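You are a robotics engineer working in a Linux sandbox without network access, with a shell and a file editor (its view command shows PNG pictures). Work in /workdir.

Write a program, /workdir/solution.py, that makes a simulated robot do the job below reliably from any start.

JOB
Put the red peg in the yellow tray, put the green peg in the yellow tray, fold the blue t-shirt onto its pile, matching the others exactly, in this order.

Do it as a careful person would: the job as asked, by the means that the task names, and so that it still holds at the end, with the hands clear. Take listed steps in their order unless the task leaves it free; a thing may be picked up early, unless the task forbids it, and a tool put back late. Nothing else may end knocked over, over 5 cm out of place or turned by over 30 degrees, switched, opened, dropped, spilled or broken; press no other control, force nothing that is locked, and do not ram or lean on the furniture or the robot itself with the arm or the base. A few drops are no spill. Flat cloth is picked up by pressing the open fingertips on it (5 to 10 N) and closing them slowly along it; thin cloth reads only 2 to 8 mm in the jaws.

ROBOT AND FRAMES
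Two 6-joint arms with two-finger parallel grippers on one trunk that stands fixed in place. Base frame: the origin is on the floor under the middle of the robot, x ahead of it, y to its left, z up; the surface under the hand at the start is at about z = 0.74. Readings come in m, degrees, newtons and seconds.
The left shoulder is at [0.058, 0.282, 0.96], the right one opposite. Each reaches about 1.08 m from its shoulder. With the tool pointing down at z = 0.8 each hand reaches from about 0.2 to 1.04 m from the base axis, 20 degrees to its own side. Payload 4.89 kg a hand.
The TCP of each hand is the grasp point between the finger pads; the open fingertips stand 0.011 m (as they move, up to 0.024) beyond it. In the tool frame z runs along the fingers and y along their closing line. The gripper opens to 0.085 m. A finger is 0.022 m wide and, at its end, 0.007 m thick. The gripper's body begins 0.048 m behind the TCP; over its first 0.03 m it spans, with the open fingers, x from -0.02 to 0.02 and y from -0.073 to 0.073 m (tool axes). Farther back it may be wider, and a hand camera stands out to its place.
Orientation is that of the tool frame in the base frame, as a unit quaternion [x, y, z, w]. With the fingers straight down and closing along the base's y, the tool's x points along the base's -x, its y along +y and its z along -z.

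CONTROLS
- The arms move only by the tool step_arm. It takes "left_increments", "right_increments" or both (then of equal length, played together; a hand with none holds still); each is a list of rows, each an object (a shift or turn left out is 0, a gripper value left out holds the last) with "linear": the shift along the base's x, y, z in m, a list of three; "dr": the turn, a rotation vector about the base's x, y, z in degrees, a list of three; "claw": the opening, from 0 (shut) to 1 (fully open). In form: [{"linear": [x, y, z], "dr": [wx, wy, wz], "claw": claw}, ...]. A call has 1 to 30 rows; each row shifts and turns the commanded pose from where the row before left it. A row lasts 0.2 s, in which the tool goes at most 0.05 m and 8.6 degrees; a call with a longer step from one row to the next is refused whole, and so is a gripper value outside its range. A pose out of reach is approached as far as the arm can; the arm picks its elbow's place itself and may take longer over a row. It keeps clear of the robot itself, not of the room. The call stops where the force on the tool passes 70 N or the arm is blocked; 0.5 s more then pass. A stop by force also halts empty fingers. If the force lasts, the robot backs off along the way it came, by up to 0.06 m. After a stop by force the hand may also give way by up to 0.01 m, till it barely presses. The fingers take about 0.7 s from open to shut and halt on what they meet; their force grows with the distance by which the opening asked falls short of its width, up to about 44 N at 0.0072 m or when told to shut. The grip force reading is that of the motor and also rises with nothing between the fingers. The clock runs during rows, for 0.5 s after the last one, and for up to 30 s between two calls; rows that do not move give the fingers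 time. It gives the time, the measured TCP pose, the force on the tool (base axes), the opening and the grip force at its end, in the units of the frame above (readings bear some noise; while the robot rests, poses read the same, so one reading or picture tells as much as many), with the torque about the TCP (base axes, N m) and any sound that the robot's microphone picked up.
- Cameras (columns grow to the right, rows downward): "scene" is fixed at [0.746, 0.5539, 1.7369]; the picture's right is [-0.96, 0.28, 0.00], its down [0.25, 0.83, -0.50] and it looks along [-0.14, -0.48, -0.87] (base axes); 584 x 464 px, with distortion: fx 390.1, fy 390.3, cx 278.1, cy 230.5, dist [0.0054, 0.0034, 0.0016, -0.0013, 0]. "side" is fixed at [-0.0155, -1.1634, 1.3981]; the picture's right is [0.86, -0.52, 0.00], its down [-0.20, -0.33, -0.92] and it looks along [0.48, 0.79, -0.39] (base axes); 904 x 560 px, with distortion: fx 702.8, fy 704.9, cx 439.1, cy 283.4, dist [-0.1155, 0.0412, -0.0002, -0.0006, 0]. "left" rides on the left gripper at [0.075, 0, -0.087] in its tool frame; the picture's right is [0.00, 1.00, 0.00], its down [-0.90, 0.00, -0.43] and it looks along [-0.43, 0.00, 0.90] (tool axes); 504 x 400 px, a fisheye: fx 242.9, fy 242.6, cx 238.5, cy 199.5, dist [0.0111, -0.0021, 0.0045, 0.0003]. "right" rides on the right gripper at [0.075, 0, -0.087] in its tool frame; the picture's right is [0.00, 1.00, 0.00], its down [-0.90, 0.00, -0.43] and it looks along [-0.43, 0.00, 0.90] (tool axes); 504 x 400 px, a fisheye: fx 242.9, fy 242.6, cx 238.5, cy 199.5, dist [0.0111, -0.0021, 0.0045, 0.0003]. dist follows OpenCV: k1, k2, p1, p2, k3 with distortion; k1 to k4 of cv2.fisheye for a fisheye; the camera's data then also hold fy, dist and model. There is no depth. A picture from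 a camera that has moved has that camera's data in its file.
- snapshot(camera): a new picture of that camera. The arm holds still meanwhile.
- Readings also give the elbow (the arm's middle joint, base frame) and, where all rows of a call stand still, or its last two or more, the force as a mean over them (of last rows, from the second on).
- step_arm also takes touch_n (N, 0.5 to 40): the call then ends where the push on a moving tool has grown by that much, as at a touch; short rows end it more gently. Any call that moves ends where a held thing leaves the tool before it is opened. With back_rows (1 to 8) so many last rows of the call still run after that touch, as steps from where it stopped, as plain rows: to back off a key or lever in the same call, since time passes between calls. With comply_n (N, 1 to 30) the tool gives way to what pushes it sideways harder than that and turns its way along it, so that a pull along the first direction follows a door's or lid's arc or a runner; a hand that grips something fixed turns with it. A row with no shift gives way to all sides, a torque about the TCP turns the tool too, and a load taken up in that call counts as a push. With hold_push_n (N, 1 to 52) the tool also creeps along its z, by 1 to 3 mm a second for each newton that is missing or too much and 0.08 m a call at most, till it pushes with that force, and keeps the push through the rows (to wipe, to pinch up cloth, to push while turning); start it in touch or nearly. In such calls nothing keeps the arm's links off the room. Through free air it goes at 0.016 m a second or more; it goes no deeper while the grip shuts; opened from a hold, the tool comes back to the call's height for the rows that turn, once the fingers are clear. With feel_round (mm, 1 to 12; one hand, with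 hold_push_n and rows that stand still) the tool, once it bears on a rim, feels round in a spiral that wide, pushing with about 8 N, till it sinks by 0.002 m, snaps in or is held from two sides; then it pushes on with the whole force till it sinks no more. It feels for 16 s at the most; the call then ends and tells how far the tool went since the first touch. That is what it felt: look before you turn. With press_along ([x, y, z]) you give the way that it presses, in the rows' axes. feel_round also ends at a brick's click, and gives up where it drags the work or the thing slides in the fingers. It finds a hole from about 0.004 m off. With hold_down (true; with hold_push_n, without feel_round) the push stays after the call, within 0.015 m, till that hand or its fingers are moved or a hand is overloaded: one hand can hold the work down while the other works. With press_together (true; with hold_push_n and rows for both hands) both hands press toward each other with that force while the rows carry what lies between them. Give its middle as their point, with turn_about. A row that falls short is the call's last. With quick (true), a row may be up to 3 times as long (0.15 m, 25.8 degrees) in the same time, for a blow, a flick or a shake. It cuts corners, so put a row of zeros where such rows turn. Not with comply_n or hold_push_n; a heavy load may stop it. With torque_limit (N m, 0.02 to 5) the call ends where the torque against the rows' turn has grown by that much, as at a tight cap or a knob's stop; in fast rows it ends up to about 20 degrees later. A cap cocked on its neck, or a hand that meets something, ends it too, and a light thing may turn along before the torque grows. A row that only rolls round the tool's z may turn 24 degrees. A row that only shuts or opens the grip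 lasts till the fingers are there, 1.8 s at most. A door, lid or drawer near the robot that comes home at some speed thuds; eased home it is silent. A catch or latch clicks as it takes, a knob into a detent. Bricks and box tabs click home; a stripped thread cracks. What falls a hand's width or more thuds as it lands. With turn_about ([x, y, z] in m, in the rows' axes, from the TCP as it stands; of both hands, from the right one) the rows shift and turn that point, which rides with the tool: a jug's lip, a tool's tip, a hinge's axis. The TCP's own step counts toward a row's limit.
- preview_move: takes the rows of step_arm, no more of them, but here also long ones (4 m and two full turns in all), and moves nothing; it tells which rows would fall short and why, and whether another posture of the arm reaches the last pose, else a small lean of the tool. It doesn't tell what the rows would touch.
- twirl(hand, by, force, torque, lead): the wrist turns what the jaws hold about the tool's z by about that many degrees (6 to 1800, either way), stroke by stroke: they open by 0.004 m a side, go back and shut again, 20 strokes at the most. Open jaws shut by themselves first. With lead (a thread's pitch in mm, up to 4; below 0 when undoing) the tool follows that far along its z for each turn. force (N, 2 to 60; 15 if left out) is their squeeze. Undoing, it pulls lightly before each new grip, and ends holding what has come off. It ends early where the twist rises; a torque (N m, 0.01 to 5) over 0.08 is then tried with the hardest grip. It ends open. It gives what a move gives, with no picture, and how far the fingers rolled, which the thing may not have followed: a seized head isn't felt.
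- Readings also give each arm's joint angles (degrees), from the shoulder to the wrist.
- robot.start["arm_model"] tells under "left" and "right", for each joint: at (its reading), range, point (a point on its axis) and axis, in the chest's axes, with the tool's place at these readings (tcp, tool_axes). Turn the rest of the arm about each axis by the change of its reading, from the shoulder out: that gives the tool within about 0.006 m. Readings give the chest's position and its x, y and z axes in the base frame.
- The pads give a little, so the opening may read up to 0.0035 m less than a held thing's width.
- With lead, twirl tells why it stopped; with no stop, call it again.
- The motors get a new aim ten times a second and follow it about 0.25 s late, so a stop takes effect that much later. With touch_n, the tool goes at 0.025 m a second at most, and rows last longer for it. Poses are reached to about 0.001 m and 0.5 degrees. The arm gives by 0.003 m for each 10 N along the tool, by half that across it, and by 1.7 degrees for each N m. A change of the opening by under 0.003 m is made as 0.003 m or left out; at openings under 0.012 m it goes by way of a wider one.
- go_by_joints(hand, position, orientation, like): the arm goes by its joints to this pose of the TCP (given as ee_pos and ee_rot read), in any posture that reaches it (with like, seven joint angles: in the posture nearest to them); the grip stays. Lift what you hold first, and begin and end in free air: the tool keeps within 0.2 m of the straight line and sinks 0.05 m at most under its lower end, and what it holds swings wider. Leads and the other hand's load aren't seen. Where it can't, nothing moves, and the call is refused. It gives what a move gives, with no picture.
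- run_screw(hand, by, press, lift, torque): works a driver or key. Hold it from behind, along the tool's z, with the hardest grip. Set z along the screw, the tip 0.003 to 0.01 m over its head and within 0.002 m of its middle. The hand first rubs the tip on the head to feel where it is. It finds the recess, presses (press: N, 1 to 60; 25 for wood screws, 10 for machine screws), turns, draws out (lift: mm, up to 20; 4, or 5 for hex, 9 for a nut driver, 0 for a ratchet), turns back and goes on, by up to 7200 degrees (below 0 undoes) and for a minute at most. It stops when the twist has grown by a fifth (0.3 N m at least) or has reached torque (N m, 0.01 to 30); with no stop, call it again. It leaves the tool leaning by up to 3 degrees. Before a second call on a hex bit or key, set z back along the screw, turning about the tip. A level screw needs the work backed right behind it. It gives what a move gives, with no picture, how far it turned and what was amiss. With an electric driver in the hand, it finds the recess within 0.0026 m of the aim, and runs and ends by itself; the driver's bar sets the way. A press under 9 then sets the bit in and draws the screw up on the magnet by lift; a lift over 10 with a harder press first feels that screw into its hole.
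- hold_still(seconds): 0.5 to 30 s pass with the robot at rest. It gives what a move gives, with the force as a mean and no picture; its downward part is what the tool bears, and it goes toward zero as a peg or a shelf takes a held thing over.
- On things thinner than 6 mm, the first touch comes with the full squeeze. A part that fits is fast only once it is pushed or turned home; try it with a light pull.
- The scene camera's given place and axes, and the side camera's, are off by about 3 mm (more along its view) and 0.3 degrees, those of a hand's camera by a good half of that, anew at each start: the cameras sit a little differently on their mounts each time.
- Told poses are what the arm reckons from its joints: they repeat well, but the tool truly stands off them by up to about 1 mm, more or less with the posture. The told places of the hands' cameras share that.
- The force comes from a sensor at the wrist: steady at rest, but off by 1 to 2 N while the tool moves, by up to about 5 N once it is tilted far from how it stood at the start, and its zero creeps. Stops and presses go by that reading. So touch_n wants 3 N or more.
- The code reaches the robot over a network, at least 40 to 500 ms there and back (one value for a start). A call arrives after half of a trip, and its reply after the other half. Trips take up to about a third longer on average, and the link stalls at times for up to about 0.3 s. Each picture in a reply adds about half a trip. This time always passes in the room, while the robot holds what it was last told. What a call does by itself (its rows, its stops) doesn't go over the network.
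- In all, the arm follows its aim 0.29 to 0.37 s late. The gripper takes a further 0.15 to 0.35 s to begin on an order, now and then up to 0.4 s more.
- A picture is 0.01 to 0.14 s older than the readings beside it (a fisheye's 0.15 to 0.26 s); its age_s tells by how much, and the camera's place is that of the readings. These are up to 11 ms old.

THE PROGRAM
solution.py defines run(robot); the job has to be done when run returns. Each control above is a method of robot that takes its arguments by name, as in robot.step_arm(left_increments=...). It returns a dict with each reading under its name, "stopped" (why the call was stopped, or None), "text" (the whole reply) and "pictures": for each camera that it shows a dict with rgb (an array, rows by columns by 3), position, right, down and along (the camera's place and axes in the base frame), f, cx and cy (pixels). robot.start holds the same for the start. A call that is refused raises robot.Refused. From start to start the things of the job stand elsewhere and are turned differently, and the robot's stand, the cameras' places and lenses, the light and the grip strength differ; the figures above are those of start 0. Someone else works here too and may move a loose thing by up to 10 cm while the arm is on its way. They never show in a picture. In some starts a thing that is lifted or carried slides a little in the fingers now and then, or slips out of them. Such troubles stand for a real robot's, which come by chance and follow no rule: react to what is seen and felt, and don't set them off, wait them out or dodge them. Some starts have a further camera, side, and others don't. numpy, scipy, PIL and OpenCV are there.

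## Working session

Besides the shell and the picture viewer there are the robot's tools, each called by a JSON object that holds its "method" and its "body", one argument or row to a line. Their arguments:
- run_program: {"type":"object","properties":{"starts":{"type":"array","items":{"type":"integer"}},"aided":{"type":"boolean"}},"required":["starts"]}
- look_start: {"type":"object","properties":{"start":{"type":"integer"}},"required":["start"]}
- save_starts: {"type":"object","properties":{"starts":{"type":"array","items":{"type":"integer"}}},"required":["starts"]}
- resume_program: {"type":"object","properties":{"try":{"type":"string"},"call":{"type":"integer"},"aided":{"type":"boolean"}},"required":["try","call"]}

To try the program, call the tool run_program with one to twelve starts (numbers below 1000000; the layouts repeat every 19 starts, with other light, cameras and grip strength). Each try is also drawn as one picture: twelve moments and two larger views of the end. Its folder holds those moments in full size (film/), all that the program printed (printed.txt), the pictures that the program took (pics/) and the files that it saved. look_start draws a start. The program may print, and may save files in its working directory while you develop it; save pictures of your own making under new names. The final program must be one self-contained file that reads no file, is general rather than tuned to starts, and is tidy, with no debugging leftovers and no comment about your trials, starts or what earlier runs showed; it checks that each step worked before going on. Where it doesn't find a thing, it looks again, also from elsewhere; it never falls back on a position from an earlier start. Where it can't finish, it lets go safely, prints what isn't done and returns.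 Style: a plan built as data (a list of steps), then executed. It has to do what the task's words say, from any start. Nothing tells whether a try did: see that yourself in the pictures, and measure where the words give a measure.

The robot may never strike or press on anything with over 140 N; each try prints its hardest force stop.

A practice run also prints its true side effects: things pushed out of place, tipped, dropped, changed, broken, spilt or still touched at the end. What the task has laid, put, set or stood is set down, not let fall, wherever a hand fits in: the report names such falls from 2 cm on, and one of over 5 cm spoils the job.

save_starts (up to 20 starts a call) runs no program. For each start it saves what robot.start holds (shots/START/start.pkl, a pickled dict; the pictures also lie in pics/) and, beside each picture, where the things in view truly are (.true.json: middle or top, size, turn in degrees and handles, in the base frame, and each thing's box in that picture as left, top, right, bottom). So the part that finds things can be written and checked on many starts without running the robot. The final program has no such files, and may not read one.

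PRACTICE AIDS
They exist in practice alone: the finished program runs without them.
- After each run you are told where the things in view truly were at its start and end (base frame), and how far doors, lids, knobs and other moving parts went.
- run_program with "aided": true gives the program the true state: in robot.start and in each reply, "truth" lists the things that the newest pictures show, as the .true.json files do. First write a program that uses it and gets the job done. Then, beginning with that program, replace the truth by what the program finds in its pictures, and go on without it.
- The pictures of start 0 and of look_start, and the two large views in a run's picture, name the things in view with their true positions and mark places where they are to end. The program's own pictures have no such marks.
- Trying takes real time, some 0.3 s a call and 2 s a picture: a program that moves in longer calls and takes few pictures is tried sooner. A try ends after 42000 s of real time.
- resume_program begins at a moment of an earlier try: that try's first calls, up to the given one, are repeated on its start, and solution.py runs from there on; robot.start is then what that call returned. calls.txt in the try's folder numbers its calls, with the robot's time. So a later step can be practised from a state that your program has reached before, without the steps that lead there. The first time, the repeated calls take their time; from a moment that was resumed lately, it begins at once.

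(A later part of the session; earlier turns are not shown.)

View /tmp/a.png

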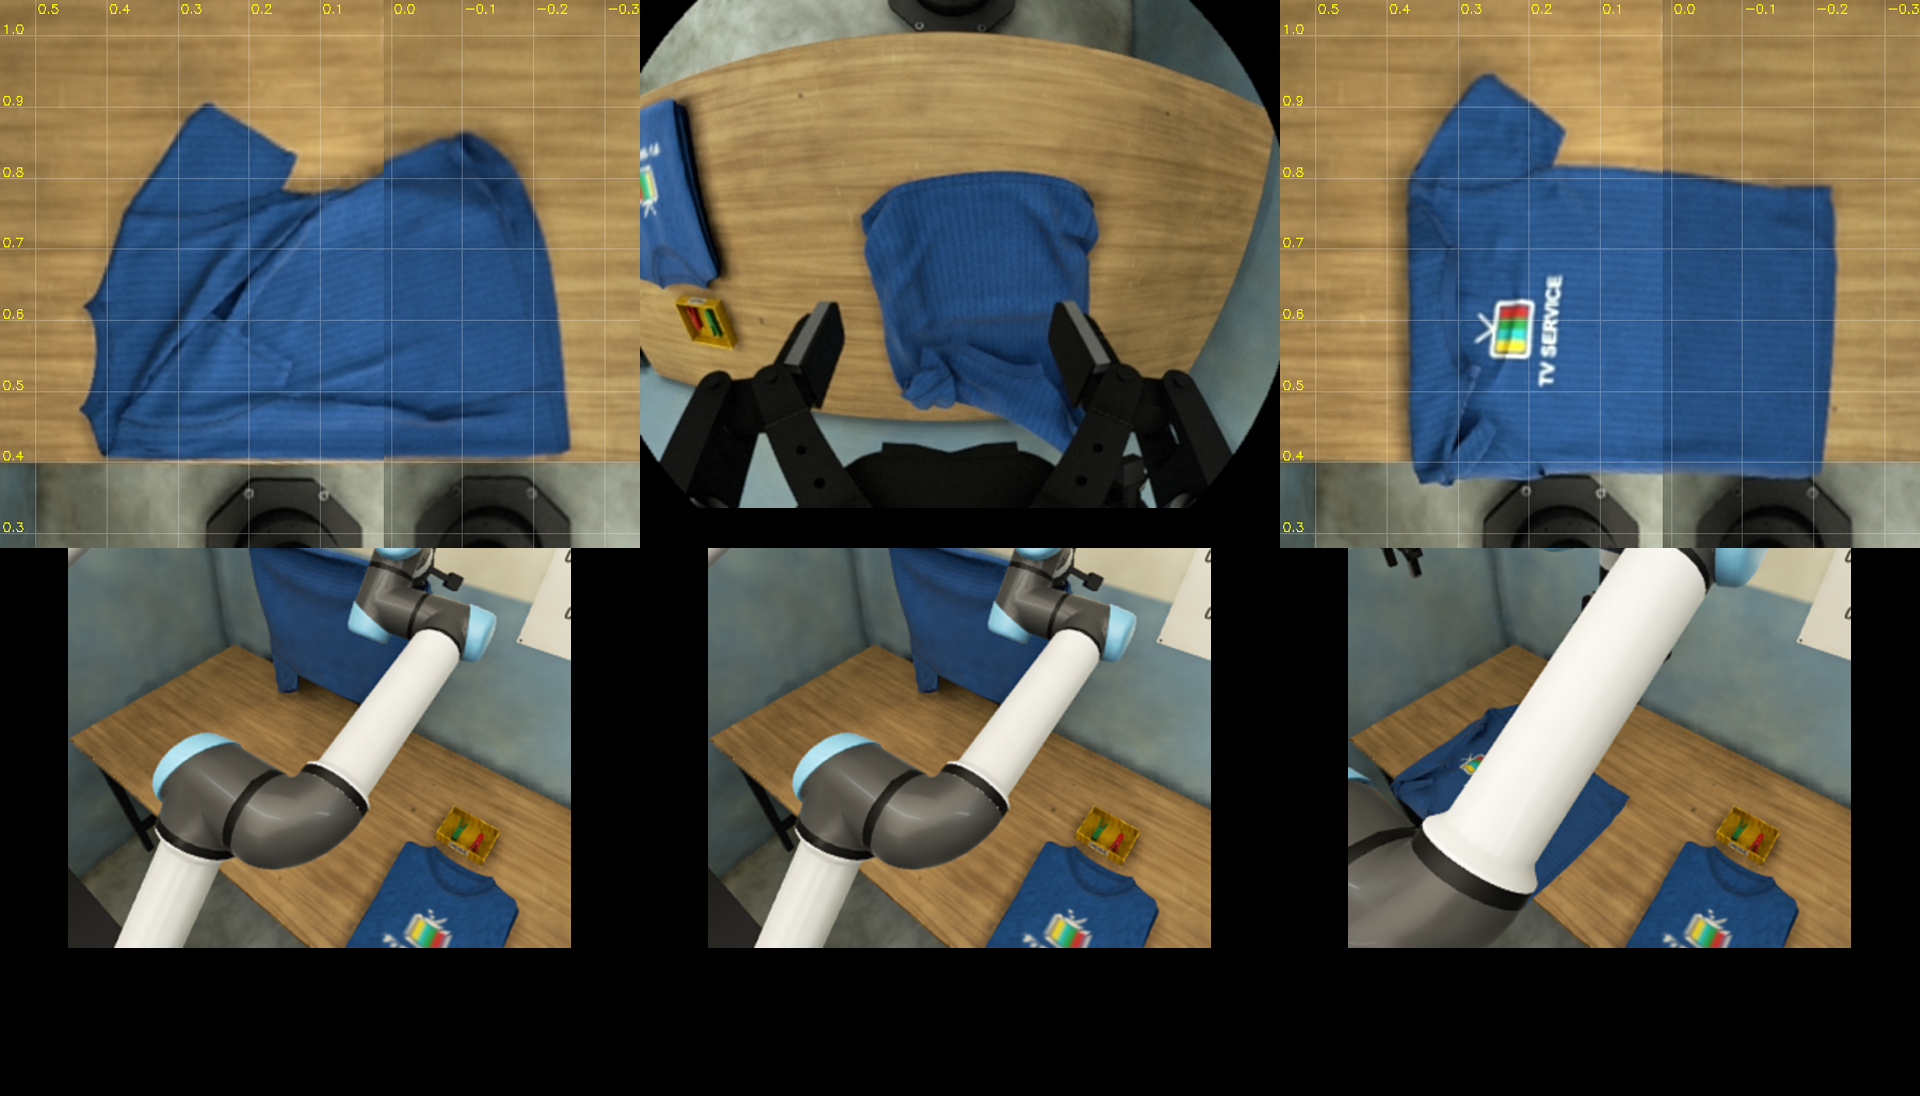

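```bash
cd /workdir; ls; cat dev/final.sh; cat dev/build.sh; wc -l dev/p*.py
```

```text
dev
pics
runs
shots
solution.py
start0
tmp
cd /workdir/dev; cat p1_base.py p2_see.py p2b_shape.py p3_pegs.py p4_shirt.py p5_plan.py | grep -v '# dev$' | python3 -c "
import re,sys
s=sys.stdin.read()
s=re.sub(r'\n{4,}','\n\n\n',s).rstrip()+'\n'
open('/workdir/solution.py','w').write(s)"
cd /workdir/dev; cat p0_dev.py p1_base.py p2_see.py p2b_shape.py p3_pegs.py p4_shirt.py p5_plan.py "$@" > ../solution.py
   36 dev/p0_dev.py
  183 dev/p1_base.py
  148 dev/p2_see.py
   86 dev/p2b_shape.py
  234 dev/p3_pegs.py
  594 dev/p4_shirt.py
   65 dev/p5_plan.py
 1346 total
```

```bash
cd /workdir/dev; cat p0_dev.py p1_base.py p2_see.py p2b_shape.py
```

```text
import time, sys
DEV = {'truth': [], 'n': 0}
def log(*a):
    with open('log.txt', 'a') as f: print(*a, file=f)
def log_truth(r):
    if r.get('truth'): DEV['truth'] = r['truth']
    for th in r.get('truth') or []:
        if th.get('name') == 'blue t-shirt' and DEV.get('T') != th:
            DEV['T'] = th; log('     T', th['own_corners'], th['neck'], th['lies_open'], th['top_z'], th['corners'], {k: v for k, v in th.items() if k not in ('name', 'centre', 'corners', 'top_z', 'own_corners', 'lies_open', 'neck', 'box')} or '')
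def log_call(l, wall, n):
    DEV['n'] += 1; f = sys._getframe(2); names = []
    while f and f.f_code.co_name != 'run' and len(names) < 3:
        if f.f_code.co_name not in ('go', 'move'): names.append(f.f_code.co_name)
        f = f.f_back
    DEV['last'] = '<'.join(names)
    log(f"{DEV['n']} [{DEV['last']}] t={l['t']:.1f} rows={n} wall={time.time()-wall:.0f} stop={l['stopped']}", *[f"| {h[0]} {np.round(l[h + '_ee_pos'], 3).tolist()} F {l[h + '_ft_force']} w {l[h + '_grip_width']} ff {l[h + '_finger_force']}" for h in ('left', 'right')])
    log_truth(l)
def log_snap(r, c):
    DEV['n'] += 1; log(DEV['n'], 'snap', c); log_truth(r)
def peek(job, *cams):
    for c in cams or ('scene', 'side'):
        if c in job.arms.robot.start['pictures']: job.arms.picture(c)
def note(f):
    try: log(*f())
    except Exception as e: log('   note failed', repr(e))
V = {}
def INJECT(flaw):
    if flaw in V.get('inject', []): V['inject'].remove(flaw); log('   INJECTED', flaw); return True
STARTS = {0.5833: 0, 0.5542: 1, 0.6604: 2, 0.6826: 3, 0.614: 4, 0.5296: 5, 0.5288: 6, 0.4187: 7, 0.6126: 8, 0.6709: 9, 0.5623: 10, 0.5207: 11, 0.6293: 12, 0.6236: 13, 0.6528: 14, 0.6049: 15, 0.6354: 16, 0.6657: 17, 0.5907: 18}
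VARIANTS = {}
def BEGIN(job):
    import copy
    V.clear(); V.update(V0); V.update(copy.deepcopy(VARIANTS.get(STARTS.get(job.arms.robot.start['left_ee_pos'][0]), {}))); log('V', V)
    if 'DRY' in globals(): DRY_SURVEY(job); return 3
    return 0
V0 = dict(V)
"""Put two pegs in a tray, then fold a t-shirt onto its pile.

Lengths are in metres and angles in degrees, all in the base frame. A heading
is an angle about the vertical, counted from the x axis.
"""
from collections import namedtuple

import cv2
import numpy as np
from scipy.ndimage import map_coordinates
from scipy.optimize import minimize
from scipy.spatial.transform import Rotation
from scipy.stats import theilslopes

HANDS = ("left", "right")
TABLE = 0.74
TIPS = 0.024  # how far the nearly shut fingertips stand beyond the TCP
OPENING = 0.085
MOST_LEAN = 76.0
ROW_SHIFT, ROW_TURN, CALL_ROWS = 0.049, 8.5, 30


class Unfinished(Exception):
    """A step could not be completed."""


def expect(condition, flaw):
    if not condition or INJECT(flaw):  # dev
        raise Unfinished(flaw)  # dev
    if not condition:
        raise Unfinished(flaw)


# ---------------------------------------------------------------- geometry

def way(heading):
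    return np.array([np.cos(np.radians(heading)), np.sin(np.radians(heading))])


def heading_of(vector):
    return float(np.degrees(np.arctan2(vector[1], vector[0])))


def wrap(angle, period=360.0):
    return (angle + period / 2) % period - period / 2


def at(point, z):
    return np.array([point[0], point[1], z])


def length(vector):
    return float(np.linalg.norm(vector))


class Frame:
    """Level axes at a point: the first along a heading, the second to its left."""

    def __init__(self, origin, heading):
        self.origin, self.heading = np.array(origin[:2], float), heading
        self.axes = np.array([way(heading), way(heading + 90)])

    def point(self, along, left=0.0):
        return self.origin + np.array([along, left]) @ self.axes

    def local(self, points):
        return (np.asarray(points) - self.origin) @ self.axes.T


def tool(yaw=0.0, lean=0.0, toward=0.0):
    """Fingers down and closing across the heading yaw, their tips leaned toward a heading."""
    tilt = Rotation.from_rotvec(np.radians(lean) * np.append(way(toward - 90), 0))
    return tilt * Rotation.from_euler("z", yaw, degrees=True) * Rotation.from_quat([0, 1, 0, 0])


def arm_base(hand):
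    return np.array([0.06, 0.42 if hand == "left" else -0.42, 0.96])


def reaches(hand, pos, rot, spare=0.022):
    """Whether upper arm and forearm span the way to this tool pose with this much to spare."""
    fingers = rot.apply([0, 0, 1])
    wrist = pos - 0.242 * fingers - arm_base(hand)
    swing = np.degrees(np.arcsin(min(0.134 / length(wrist[:2]), 1)))
    plane = heading_of(wrist) + (swing if hand == "left" else -swing)
    link = np.cross(fingers, np.append(way(plane + 90), 0))
    forearm_end = wrist - 0.1 * link / length(link)
    return np.hypot(forearm_end[:2] @ way(plane), forearm_end[2]) <= 0.817 - spare


def longest_lean(hand, pos):
    """The lean, and the heading of it, with which the hand reaches farthest toward pos."""
    offset = pos - arm_base(hand)
    return min(70 + heading_of((length(offset[:2]), offset[2])), MOST_LEAN), heading_of(offset)


def leaned(hand, pos, yaw, lean=0.0, toward=0.0, spare=0.022, beyond=0.0):
    """The given tool orientation, leaned outward as far as the arm needs to bring a point this far
    beyond the TCP to pos, or None."""
    most, outward = longest_lean(hand, pos)
    for share in np.linspace(0, 1, 39):
        total = (1 - share) * lean * way(toward) + share * most * way(outward)
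        rot = tool(yaw, length(total), heading_of(total))
        if reaches(hand, pos - beyond * rot.apply([0, 0, 1]), rot, spare):
            return rot
    return None


# ---------------------------------------------------------------- motion

Aim = namedtuple("Aim", "pos rot claw", defaults=(None, None, None))


def claw(width):
    return min(width / OPENING, 1.0)


class Arms:
    """Moves the hands through aims and keeps track of their commanded poses."""

    def __init__(self, robot):
        self.robot = robot
        self.reading = robot.start
        self.pos, self.rot, self.missed = {}, {}, 0.0
        self.take_readings()

    def take_readings(self):
        for hand in HANDS:
            self.pos[hand] = np.array(self.reading[hand + "_ee_pos"])
            self.rot[hand] = Rotation.from_quat(self.reading[hand + "_ee_rot"])

    def width(self, hand):
        return self.reading[hand + "_grip_width"]

    def squeeze(self, hand):
        return self.reading[hand + "_finger_force"]

    def force(self, hand):
        return np.array(self.reading[hand + "_ft_force"])

    def move(self, paths, step=ROW_SHIFT, **options):
        """Take the hands through their lists of aims, in step. True if they arrived."""
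        swivel = ROW_TURN * max(step / ROW_SHIFT, 1)
        if step > ROW_SHIFT:
            options["quick"] = True
        rows = {hand: [] for hand in paths}
        pos, rot = dict(self.pos), dict(self.rot)
        for aims in zip(*paths.values()):
            legs = {}
            for hand, aim in zip(paths, aims):
                shift = np.zeros(3) if aim.pos is None else aim.pos - pos[hand]
                turn = Rotation.identity() if aim.rot is None else aim.rot * rot[hand].inv()
                pos[hand], rot[hand] = pos[hand] + shift, turn * rot[hand]
                legs[hand] = shift, turn.as_rotvec(degrees=True), aim.claw
            count = max(1, *(int(np.ceil(max(length(shift) / step, length(turn) / swivel)))
                             for shift, turn, _ in legs.values()))
            for hand, (shift, turn, opening) in legs.items():
                row = {"linear": (shift / count).tolist(), "dr": (turn / count).tolist()}
                rows[hand] += [row if opening is None else {**row, "claw": opening}] * count
        for first in range(0, len(next(iter(rows.values()))), CALL_ROWS):
            wall = time.time()  # dev
            self.reading = self.robot.step_arm(
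                **{hand + "_increments": rows[hand][first:first + CALL_ROWS] for hand in paths}, **options)
            log_call(self.reading, wall, len(rows[hand]))  # dev
            if self.reading["stopped"]:
                break
        self.missed = max(length(pos[hand] - self.reading[hand + "_ee_pos"]) for hand in paths)
        if self.reading["stopped"] or self.missed > 0.012:
            log("   SHORT", round(self.missed, 3), " / ".join(l for l in self.reading["text"].splitlines() if "short" in l or "joints allow" in l or "reach" in l)[:400])  # dev
            self.take_readings()
            return False
        self.pos, self.rot = pos, rot
        return True

    def go(self, hand, *aims, **options):
        return self.move({hand: aims}, **options)

    def picture(self, camera):
        reply = self.robot.snapshot(camera=camera)
        log_snap(reply, camera)  # dev
        return reply["pictures"][camera]


# ---------------------------------------------------------------- seeing

def fisheye_pixels(picture, points):
    """Where points show in a hand camera, and which of them the open gripper leaves in view."""
    offset = points - np.asarray(picture["position"], np.float32)
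    right, down, along = (offset @ np.asarray(picture[axis], np.float32) for axis in ("right", "down", "along"))
    off_axis = np.hypot(right, down)
    angle = np.arctan2(off_axis, along)
    scale = angle * (1 + angle ** 2 * np.polyval(picture["dist"][::-1], angle ** 2)) / np.maximum(off_axis, 1e-6)
    right, down = right * scale, down * scale
    column, row = right * picture["f"] + picture["cx"], down * picture["fy"] + picture["cy"]
    clear = (down < 0.12) | ((np.abs(right) < 0.3) & (down < 0.5))
    inside = (angle < 1.0) & (row > 1) & (column > 1) & (column < picture["rgb"].shape[1] - 2)
    return column.astype(np.float32), row.astype(np.float32), clear & inside


class Top:
    """Hand camera pictures drawn onto the level plane z, each spot from the nearest camera."""

    def __init__(self, pictures, z, low=(0.15, -1.0), high=(1.3, 1.0), cell=0.0025):
        self.low, self.cell = np.array(low, float), cell
        x, y = np.meshgrid(*(np.arange(a, b, cell, dtype=np.float32) for a, b in zip(low, high)), indexing="ij")
        self.xy = np.dstack([x, y])
        spots = np.dstack([x, y, np.full_like(x, z)])
        rgb = np.zeros(spots.shape, np.uint8)
        nearest = np.full(x.shape, np.inf)
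        for picture in pictures:
            column, row, clear = fisheye_pixels(picture, spots)
            distance = np.hypot(x - picture["position"][0], y - picture["position"][1])
            better = clear & (distance < nearest)
            rgb[better] = cv2.remap(np.ascontiguousarray(picture["rgb"]), column, row, cv2.INTER_LINEAR)[better]
            nearest[better] = distance[better]
        self.rgb, self.seen = rgb, np.isfinite(nearest)
        red, green, blue = cv2.split(cv2.GaussianBlur(rgb.astype(np.float32), (0, 0), 0.7) + 4)
        lit = self.seen & (red + green + blue > 60)
        self.colour = {
            "blue": lit & (blue > 1.6 * red) & (blue > 1.2 * green),
            "red": lit & (green < 0.6 * red) & (blue < 0.7 * red),
            "green": lit & (green > 1.15 * red) & (green > 1.25 * blue),
            "yellow": lit & (blue < 0.33 * green) & (green > 0.65 * red) & (green < 1.1 * red),
            "wood": lit & (red > 1.3 * blue) & (green > 0.65 * red) & (green < 1.02 * red),
        }
        self.cloth = filled(self.colour["blue"])

    @classmethod
    def around(cls, pictures, z, point, radius, cell=0.001):
        return cls(pictures, z, np.asarray(point[:2]) - radius, np.asarray(point[:2]) + radius, cell)

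    def patches(self, mask, least_area):
        """The connected parts of a mask that are large enough, largest first."""
        _, labels, stats, _ = cv2.connectedComponentsWithStats(mask.astype(np.uint8))
        areas = stats[1:, cv2.CC_STAT_AREA] * self.cell ** 2
        return [labels == index + 1 for index in np.argsort(-areas) if areas[index] >= least_area]

    def grown(self, mask, margin):
        return self.distance_to(mask) <= margin

    def distance_to(self, mask):
        return cv2.distanceTransform((~mask).astype(np.uint8), cv2.DIST_L2, 5) * self.cell

    def outline(self, mask):
        contours, _ = cv2.findContours(mask.astype(np.uint8), cv2.RETR_EXTERNAL, cv2.CHAIN_APPROX_NONE)
        return self.low + self.cell * max(contours, key=len)[:, 0, ::-1]

    def sample(self, image, points):
        index = np.round((np.asarray(points) - self.low) / self.cell).astype(int)
        index = np.clip(index, 0, np.array(image.shape[:2]) - 1)
        return image[index[..., 0], index[..., 1]]

    def prints(self):
        """The printed patches on cloth: holes in the blue that are mostly white."""
        white = self.rgb.min(axis=2) > 1.8 * np.median(self.rgb[self.colour["blue"]][:, 0]) + 20
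        holes = self.grown(self.cloth & ~self.colour["blue"], 0.012) & self.cloth
        return [part for part in self.patches(holes, 0.004) if white[part].mean() > 0.08]


def filled(mask):
    contours, _ = cv2.findContours(mask.astype(np.uint8), cv2.RETR_EXTERNAL, cv2.CHAIN_APPROX_SIMPLE)
    return cv2.drawContours(np.zeros(mask.shape, np.uint8), contours, -1, 1, cv2.FILLED) > 0


class Box(Frame):
    """A rectangle: a frame at its middle and its size along the frame's axes."""

    def __init__(self, origin, heading, size):
        super().__init__(origin, heading)
        self.size = np.array(size, float)

    @classmethod
    def around(cls, points, heading):
        frame = Frame(points[0], heading)
        local = frame.local(points)
        low, high = local.min(axis=0), local.max(axis=0)
        return cls(frame.point(*(low + high) / 2), heading, high - low)

    @classmethod
    def tightest(cls, points):
        """The smallest rectangle around the points, its first axis along its longer side."""
        _, (first, second), angle = cv2.minAreaRect(np.float32(points) * 1000)
        return cls.around(points, wrap(angle if first >= second else angle + 90, 180))

    def holds(self, points, margin=0.0):
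        return (np.abs(self.local(points)) <= self.size / 2 + margin).all(axis=-1)

    def __repr__(self): return f"Box({self.origin.round(4).tolist()}, {self.heading:.1f}, {self.size.round(4).tolist()})"  # dev


Table = namedtuple("Table", "near far left right")


def find_table(top):
    parts = top.patches(top.colour["wood"] | top.colour["yellow"] | top.cloth, 0.3)
    if not parts:
        return None
    x, y = top.xy[parts[0]].T
    return Table(*np.percentile(x, [0.2, 99.9]), *np.percentile(y, [99.9, 0.1]))


def find_tray(top):
    for part in top.patches(top.colour["yellow"] & ~top.cloth, 0.004):
        if top.seen[top.grown(part, 0.004)].all():
            return Box.tightest(top.xy[part])
    return None


def find_peg(top, colour, table):
    mask = top.colour[colour] & (top.xy[..., 1] < table.left) & (top.xy[..., 1] > table.right)
    for printed in top.prints() if top.cloth.any() else ():
        mask &= ~printed
    for part in top.patches(top.grown(mask, 0.003), 0.0004):
        points = top.xy[part & mask]
        peg = Box.around(points, wrap(heading_of(np.linalg.eigh(np.cov(points.T))[1][:, 1]), 180))
        if 0.025 < peg.size[0] < 0.11 and peg.size[1] < 0.045:
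            return peg
    return None


def find_pile(top):
    """The folded shirts: a printed blue rectangle. Its first axis points to the collar."""
    for part in top.patches(top.cloth, 0.05):
        pile = Box.tightest(top.xy[part])
        marks = [top.xy[printed].mean(axis=0) for printed in top.prints() if part[printed].all()]
        if marks and part.sum() * top.cell ** 2 > 0.88 * pile.size.prod():
            toward_print = pile.local(marks[0])[0] > 0
            return Box(pile.origin, wrap(pile.heading + 180 * toward_print), pile.size)
    return None


# ---------------------------------------------------------------- the shape of a t-shirt

# Half the upper outline of the spread shirt, from the middle of the neckline to the lower end of
# the cuff, as (toward the collar, sideways).
UPPER_OUTLINE = np.array([(0.0, 0.0), (0.003, 0.03), (0.011, 0.055), (0.021, 0.071), (0.003, 0.096),
                          (-0.034, 0.207), (-0.137, 0.374), (-0.268, 0.3)])
NECK_TIP = UPPER_OUTLINE[3]
TO_FOLD, TO_SHOULDER, TO_CUFF = 0.135, 0.22, 0.57  # lengths along that outline
HEM, HALF_BODY, HALF_SPAN = 0.654, 0.235, 0.374


def upper_outline(left, right):
    """Points of the outline this far to both sides of the neckline, and points just inside them."""
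    corners = np.vstack([UPPER_OUTLINE[:0:-1] * [1, -1], UPPER_OUTLINE])
    run = np.append(0, np.cumsum(np.linalg.norm(np.diff(corners, axis=0), axis=1)))
    stations = run[-1] / 2 + np.arange(-right, left, 0.007)
    points = np.column_stack([np.interp(stations, run, column) for column in corners.T])
    inward = np.gradient(points, axis=0)[:, ::-1] * [-1, 1]
    return points, points + 0.015 * inward / np.linalg.norm(inward, axis=1, keepdims=True)


class Shape:
    """The part of a top view that the loose shirt covers."""

    def __init__(self, top, mask):
        self.top, self.mask = top, mask
        self.points, self.outline = top.xy[mask], top.outline(mask)
        self.area = mask.sum() * top.cell ** 2
        self.depth = top.distance_to(~mask) - top.distance_to(mask)

    def depth_at(self, points):
        index = (np.moveaxis(points, -1, 0).T - self.top.low).T / self.top.cell
        return map_coordinates(self.depth, index, order=1, mode="nearest")

    def collar(self, left, right, headings=range(0, 360, 4)):
        """The frame at the neckline, pointing away from the hem, and the share of the outline that fits."""
        edge, inside = upper_outline(left, right)
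        weights = np.where(np.abs(edge[:, 1]) < 0.11, 2.0, 1.0)

        def misfit(origins, heading, limit):
            axes = Frame((0, 0), heading).axes
            off = np.minimum(np.abs(self.depth_at(origins[..., None, :] + edge @ axes)) / limit, 1)
            outside = self.depth_at(origins[..., None, :] + inside @ axes) < 0
            return np.maximum(off ** 2, outside) @ weights / weights.sum()

        guesses = []
        for heading in headings:
            tips = np.array([NECK_TIP, NECK_TIP * [1, -1]]) @ Frame((0, 0), heading).axes
            origins = (self.outline[::3, None] - tips).reshape(-1, 2)
            scores = misfit(origins, heading, 0.014)
            guesses.append((scores.min(), *origins[scores.argmin()], heading))
        steps = np.vstack([np.zeros(3), np.diag([0.005, 0.005, 2])])
        fits = [minimize(lambda pose: misfit(pose[:2], pose[2], 0.009), guess, method="Nelder-Mead",
                         options={"initial_simplex": guess + steps, "xatol": 0.001, "fatol": 0.001})
                for _, *guess in sorted(guesses)[:10]]
        best = min(fits, key=lambda fit: fit.fun)
        return Frame(best.x[:2], wrap(best.x[2])), 1 - best.fun

    def side(self, frame, start, end, sign):
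        """The straight edge to the left (sign 1) or right (-1) of a frame, between two places along it."""
        outline = frame.local(self.outline)
        stations = np.linspace(start, end, 15)
        offsets = [sign * np.max(sign * outline[np.abs(outline[:, 0] - along) < 0.006, 1], initial=-1.0)
                   for along in stations]
        slope, offset = theilslopes(offsets, stations, method="joint")[:2]
        return Frame(frame.point(0, offset), frame.heading + np.degrees(np.arctan(slope)))

    def middle_line(self, frame, start, end):
        sides = [self.side(frame, start, end, sign) for sign in (-1, 1)]
        return Frame(np.mean([side.origin for side in sides], axis=0), np.mean([side.heading for side in sides]))

    def ends(self, frame, left=0.0):
        """From where to where the cloth reaches along a line parallel to the frame's first axis."""
        along = np.arange(-1, 1, 0.001)
        covered = along[self.depth_at(frame.point(0, left) + along[:, None] * frame.axes[0]) > 0]
        expect(covered.size, "the shirt does not lie as expected")
        return covered.min(), covered.max()

    def across(self, frame, along):
        """The right and the left edge of the cloth at a place along the frame's first axis."""
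        return self.ends(Frame(frame.point(along), frame.heading + 90))

    def farthest(self, heading):
        return self.outline[np.argmax(self.outline @ way(heading))]
```

```bash
cd /workdir/dev; cat p3_pegs.py p5_plan.py
```

```text
# ---------------------------------------------------------------- the workplace

class Job:
    """The arms and what is known of the workplace."""

    def __init__(self, robot):
        self.arms = Arms(robot)
        self.pictures = []  # the latest overview
        self.table = self.tray = self.pile = self.pile_home = None
        self.shirt = self.frame = self.grips = None  # what the latest check found
        self.hem = self.hem_corners = self.hem_sides = self.halves = None  # of the shirt once it is folded in half


def hover(hand, point, z, yaw, opening=None):
    pos = at(point, z)
    return Aim(pos, leaned(hand, pos, yaw), opening)


def overview(job, shift):
    """Raise both open hands over the table and take a picture with each."""
    job.arms.move({hand: [hover(hand, np.add(spot, shift), 1.33, 0.0, 1.0)]
                   for hand, spot in zip(HANDS, ((0.57, 0.25), (0.57, -0.33)))})
    job.pictures = [job.arms.picture(hand) for hand in HANDS]
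    if "DRY" in globals() and job.table: return DRY_TOP(job)  # dev
    return Top(job.pictures, TABLE + 0.005)


def search(job, what, finder, first=(0.0, 0.0)):
    """What the finder makes of an overview, taken from further places if it finds nothing."""
    for shift in (first, (0.08, -0.12), (-0.08, 0.08)):
        found = finder(overview(job, shift))
        if found is not None:
            return found
    raise Unfinished("cannot see " + what)


def survey(job):
    def workplace(top):
        found = (find_table(top), find_tray(Top(job.pictures, TABLE + TRAY_RIM / 2)),
                 find_pile(Top(job.pictures, PILE_TOP - 0.012)))
        return found if all(found) else None

    job.table, job.tray, job.pile = search(job, "the table with the tray and the pile", workplace)
    job.pile_home = job.pile.origin
    log("survey", np.round(job.table, 3), job.tray, job.pile)  # dev


# ---------------------------------------------------------------- the pegs

PEG_MIDDLE = 0.009
TRAY_FLOOR, TRAY_RIM = 0.004, 0.03
PILE_TOP = TABLE + 0.039
PEG_OPENING = 0.046
OVER_TABLE, OVER_RIM, OVER_CLOTH = 0.028, 0.043, 0.075  # heights at which a peg is carried


def peg_grip(point, floor, yaw, lean):
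    """The tool pose that holds a peg lying on the floor at point, along the heading yaw."""
    rot = tool(yaw, lean, yaw)
    tilt = np.radians(abs(lean))
    z = floor + 0.003 + TIPS * np.cos(tilt) + 0.011 * np.sin(tilt)
    return at(point - 0.015 * rot.apply([0, 0, 1])[:2], z), rot


def peg_lean(hand, point, yaw, leans=(0, 10, -10, 20, -20)):
    """The least lean along the peg with which the hand can take it and lift it, or None."""
    for lean in leans:
        pos, rot = peg_grip(point, TABLE, yaw, lean)
        if reaches(hand, pos + [0, 0, 0.03], rot):
            return lean
    return None


def aim_at_peg(job, hand, colour, peg):
    """Bring the open hand over the peg until a close look finds it where it was expected."""
    for _ in range(4):
        job.arms.go(hand, hover(hand, peg.origin, TABLE + 0.17, peg.heading, 1.0))
        top = Top.around([job.arms.picture(hand)], TABLE + PEG_MIDDLE, peg.origin, 0.17)
        seen = find_peg(top, colour, job.table)
        log("   peg", colour, peg, "->", seen)  # dev
        if seen is None:
            break
        if length(seen.origin - peg.origin) < 0.02 and abs(wrap(seen.heading - peg.heading, 180)) < 20:
            return Box(seen.origin, peg.heading + wrap(seen.heading - peg.heading, 180), seen.size), top
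        peg = seen
    return None, None


def free_grip(top, peg, colour):
    """How far from the peg's middle to grip it so that the fingers meet nothing else."""
    others = top.colour["blue"] | top.colour["green" if colour == "red" else "red"]
    along, across = np.abs(peg.local(top.xy[others])[:, 1]) < PEG_OPENING / 2 + 0.009, peg.local(top.xy[others])[:, 0]
    offsets = sorted(np.linspace(-0.036, 0.036, 13), key=abs)
    return min(offsets, key=lambda offset: max(20, np.sum(along & (np.abs(across - offset) < 0.012))))


def draw_peg_near(job, hand, peg):
    """Press the shut fingertips on a peg that lies too far away to be gripped, and draw it toward the arm."""
    arms = job.arms
    aim = hold(hand, at(peg.origin, TABLE + PEG_MIDDLE), 90 if hand == "left" else -90)
    arms.go(hand, Aim(aim.pos + [0, 0, 0.04], aim.rot, 0.0))
    arms.go(hand, Aim(aim.pos), touch_n=4)
    near = arms.pos[hand] + at(0.14 * way(heading_of(arm_base(hand) - aim.pos)), 0)
    arms.go(hand, Aim(near), Aim(near + [0, 0, 0.1]), step=0.025)


def take_peg(job, hand, colour, peg):
    """Grip the peg. Gives the heading and lean of the grip, or None if the peg is not held."""
    arms = job.arms
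    peg, top = aim_at_peg(job, hand, colour, peg)
    lean = peg and peg_lean(hand, peg.origin, peg.heading)
    if lean is None:
        if peg:
            draw_peg_near(job, hand, peg)
        return None
    offset = free_grip(top, peg, colour)
    pos, rot = peg_grip(peg.point(offset), TABLE, peg.heading, lean)
    arms.go(hand, Aim(pos + [0, 0, 0.045], rot, claw(PEG_OPENING)))
    arms.go(hand, Aim(pos), touch_n=5)
    arms.go(hand, Aim(claw=0.0))
    held = holds_peg(job, hand)
    if held and abs(offset) < 0.015:
        return peg.heading, lean
    if held:
        arms.go(hand, Aim(arms.pos[hand] + np.append(np.sign(offset) * 0.07 * way(peg.heading), 0.001)), step=0.02)
    let_go(job, hand, PEG_OPENING)
    return None


def let_go(job, hand, opening):
    arms = job.arms
    arms.go(hand, Aim(claw=claw(opening)))
    back = arms.pos[hand] - 0.06 * arms.rot[hand].apply([0, 0, 1])
    arms.go(hand, Aim(back), hover(hand, back, TABLE + 0.19, 0.0, 1.0))


def holds_peg(job, hand):
    return 0.008 < job.arms.width(hand) < 0.03 and "left the tool" not in (job.arms.reading["stopped"] or "")


def carry_peg(job, hand, point, yaw, lean, height):
    """Carry the held peg this high over the table to point. True if it is still held."""
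    arms = job.arms
    pos, rot = peg_grip(point, TABLE + height, yaw, lean)
    arms.go(hand, Aim(at(arms.pos[hand], pos[2])), Aim(pos, rot), step=0.03)
    return holds_peg(job, hand)


def put_peg_down(job, hand, point, floor, yaw, lean, height):
    """Carry the peg to point and set it on the floor there, unless it slips out on the way."""
    if holds_peg(job, hand) and carry_peg(job, hand, point, yaw, lean, height):
        pos, rot = peg_grip(point, floor, yaw, lean)
        job.arms.go(hand, Aim(pos - [0, 0, 0.002], rot), touch_n=4)
    let_go(job, hand, job.arms.width(hand) + 0.012)


def crosses(top, clearance, start, end):
    """Whether the straight way from start to end comes close to cloth."""
    line = np.linspace(start[:2], end[:2], 30)
    return top.sample(clearance, line).min() < 0.04


def hand_over_spot(job, top, colour, peg, lean):
    """A bare spot that both hands reach, with the heading in which the peg is to lie there."""
    to_cloth = top.distance_to(top.cloth)
    taken = top.cloth | top.colour["yellow"] | top.colour["green" if colour == "red" else "red"]
    room = top.distance_to(taken)
    spots = []
    for x in np.arange(job.table.near + 0.06, job.table.far - 0.12, 0.025):
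        for y in np.arange(-0.2, job.table.left - 0.22, 0.025):
            spot = np.array([x, y])
            if top.sample(room, spot) < 0.07:
                continue
            yaw = heading_of(at(spot, 0) - arm_base("right"))
            next_lean = peg_lean("right", spot, yaw)
            if next_lean is not None and peg_lean("left", spot, yaw, [lean]) is not None:
                detours = crosses(top, to_cloth, peg, spot) + 2 * crosses(top, to_cloth, spot, job.tray.origin)
                spots.append((detours + 0.01 * abs(next_lean) + length(spot - job.tray.origin), x, y, yaw))
    if not spots:
        raise Unfinished("there is no bare spot to pass the peg on")
    _, x, y, yaw = min(spots)
    return np.array([x, y]), yaw


def pass_peg_on(job, top, colour, lean):
    """The left hand lays its peg where the right hand reaches it."""
    start = job.arms.pos["left"]
    spot, yaw = hand_over_spot(job, top, colour, start, lean)
    log("   spot", spot, yaw)  # dev
    height = OVER_CLOTH if crosses(top, top.distance_to(top.cloth), start, spot) else OVER_TABLE
    put_peg_down(job, "left", spot, TABLE, yaw, lean, height)


def tray_in_place(job, lean):
    """Hold the peg just past the tray and look whether the tray still stands where it was seen."""
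    pos = peg_grip(job.tray.origin + [0.065, 0.0], TABLE + OVER_RIM, 0.0, lean)[0]
    job.arms.go("right", Aim(pos, leaned("right", pos, 0.0, lean)), step=0.03)
    top = Top.around([job.arms.picture("right")], TABLE + TRAY_RIM - 0.005, job.tray.origin, 0.25, 0.002)
    parts = top.patches(top.colour["yellow"] & ~top.cloth, 0.003)
    log("   tray", job.tray, "->", [(Box.tightest(top.xy[p]), job.tray.holds(top.xy[p], 0.012).mean()) for p in parts])  # dev
    return bool(parts) and job.tray.holds(top.xy[parts[0]], 0.012).mean() > 0.9


def lay_peg_in_tray(job, top, colour, yaw, lean):
    """The right hand lays its peg in the free half of the tray, or back again if the tray has gone."""
    place, floor = job.arms.pos["right"][:2], TABLE
    beside = job.tray.origin + [0.02, 0.14]
    height = OVER_CLOTH if crosses(top, top.distance_to(top.cloth), place, beside) else OVER_RIM
    if carry_peg(job, "right", beside, 0.0, lean, height) and tray_in_place(job, lean):
        other = find_peg(top, "green" if colour == "red" else "red", job.table)
        halves = [job.tray.point(side * 0.024) for side in (-1, 1)]
        place = max(halves, key=lambda half: length(half - other.origin) if other else 0)
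        floor, height, yaw = TABLE + TRAY_FLOOR, OVER_RIM, wrap(job.tray.heading + 90, 180)
    put_peg_down(job, "right", place, floor, yaw, lean, height)


def put_peg_in_tray(job, colour):
    def peg_and_tray(top):
        found = top, find_peg(top, colour, job.table), find_tray(Top(job.pictures, TABLE + TRAY_RIM / 2))
        return found if all(found) else None

    for _ in range(9):
        top, peg, job.tray = search(job, f"the {colour} peg and the tray", peg_and_tray)
        if job.tray.holds([peg.point(end * 0.025) for end in (-1, 1)]).all():
            return
        hand = "left" if peg_lean("right", peg.origin, peg.heading) is None else "right"
        grip = take_peg(job, hand, colour, peg)
        if grip and hand == "left":
            pass_peg_on(job, top, colour, grip[1])
        elif grip:
            lay_peg_in_tray(job, top, colour, *grip)
    raise Unfinished(f"the {colour} peg would not go into the tray")


# ---------------------------------------------------------------- the plan

Step = namedtuple("Step", "name action fallback", defaults=(None,))  # fallback: where to go on after a failure

PLAN = [
    Step("survey the table", survey),
    Step("put the red peg in the tray", lambda job: put_peg_in_tray(job, "red")),
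    Step("put the green peg in the tray", lambda job: put_peg_in_tray(job, "green")),
    Step("spread the shirt", spread_shirt, "spread the shirt"),
    Step("check that it lies flat", check_flat, "spread the shirt"),
    Step("fold the first side", fold_first_side, "check that it lies flat"),
    Step("check the first fold", check_first_fold, "spread the shirt"),
    Step("fold the second side", fold_second_side, "check the first fold"),
    Step("check the second fold", check_second_fold, "spread the shirt"),
    Step("fold the shirt in half", fold_in_half, "check the second fold"),
    Step("check the half fold", check_half_fold),
    Step("slide the shirt within reach", slide_bundle, "check the half fold"),
    Step("slide the pile within reach", bring_pile_near, "check the half fold"),
    Step("lay the shirt on the pile", lay_on_pile, "check the half fold"),
    Step("slide the pile back", put_pile_back),
    Step("pat the shoulders flat", pat_shoulders),
    Step("check the result", check_result),
]
MOST_SETBACKS = 6


def let_go_safely(job):
    """Lay down whatever the hands hold, drawing it over the table clear of the front edge, then open and raise them."""
    arms = job.arms
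    arms.take_readings()
    holding = [hand for hand in HANDS if arms.width(hand) < 0.03]
    if not holding or job.table is None:
        return
    x, _, z = np.mean([fingertips(arms, hand) for hand in holding], axis=0)
    descent = max(z - PILE_TOP - 0.03, 0)
    inward = max(job.table.near + 0.08 - x, 0)
    draw = np.clip(job.table.near + (0.15 if x > job.table.near + 0.3 else 0.33) - x - inward,
                   -0.8 * descent, 0.8 * descent)
    arms.move({hand: [hold(hand, fingertips(arms, hand) + shift, *angles_of(arms.rot[hand]))
                      for shift in ([inward, 0, 0], [inward + draw, 0, -descent])] for hand in holding}, 0.04)
    release(job, *holding)


def run(robot):
    job = Job(robot)
    names = [step.name for step in PLAN]
    index = setbacks = 0
    index = BEGIN(job)  # dev
    while index < len(PLAN):
        step = PLAN[index]
        try:
            DEV["stage"] = {"<lambda>": "pegs"}.get(step.action.__name__, step.action.__name__); log("STAGE", DEV["stage"])  # dev
            if V.get("stop") == DEV["stage"] and not V.get("inject"): return  # dev
            step.action(job)
            index += 1
        except (Unfinished, robot.Refused) as trouble:
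            print(f"Could not {step.name}: {trouble}.")
            log("   SETBACK", step.name, trouble)  # dev
            let_go_safely(job)
            setbacks += 1
            if step.fallback is None or setbacks > MOST_SETBACKS:
                print("Not done: " + "; ".join(names[index:]) + ".")
                return
            index = names.index(step.fallback)
    print("Both pegs are in the tray and the shirt is folded on its pile.")
```

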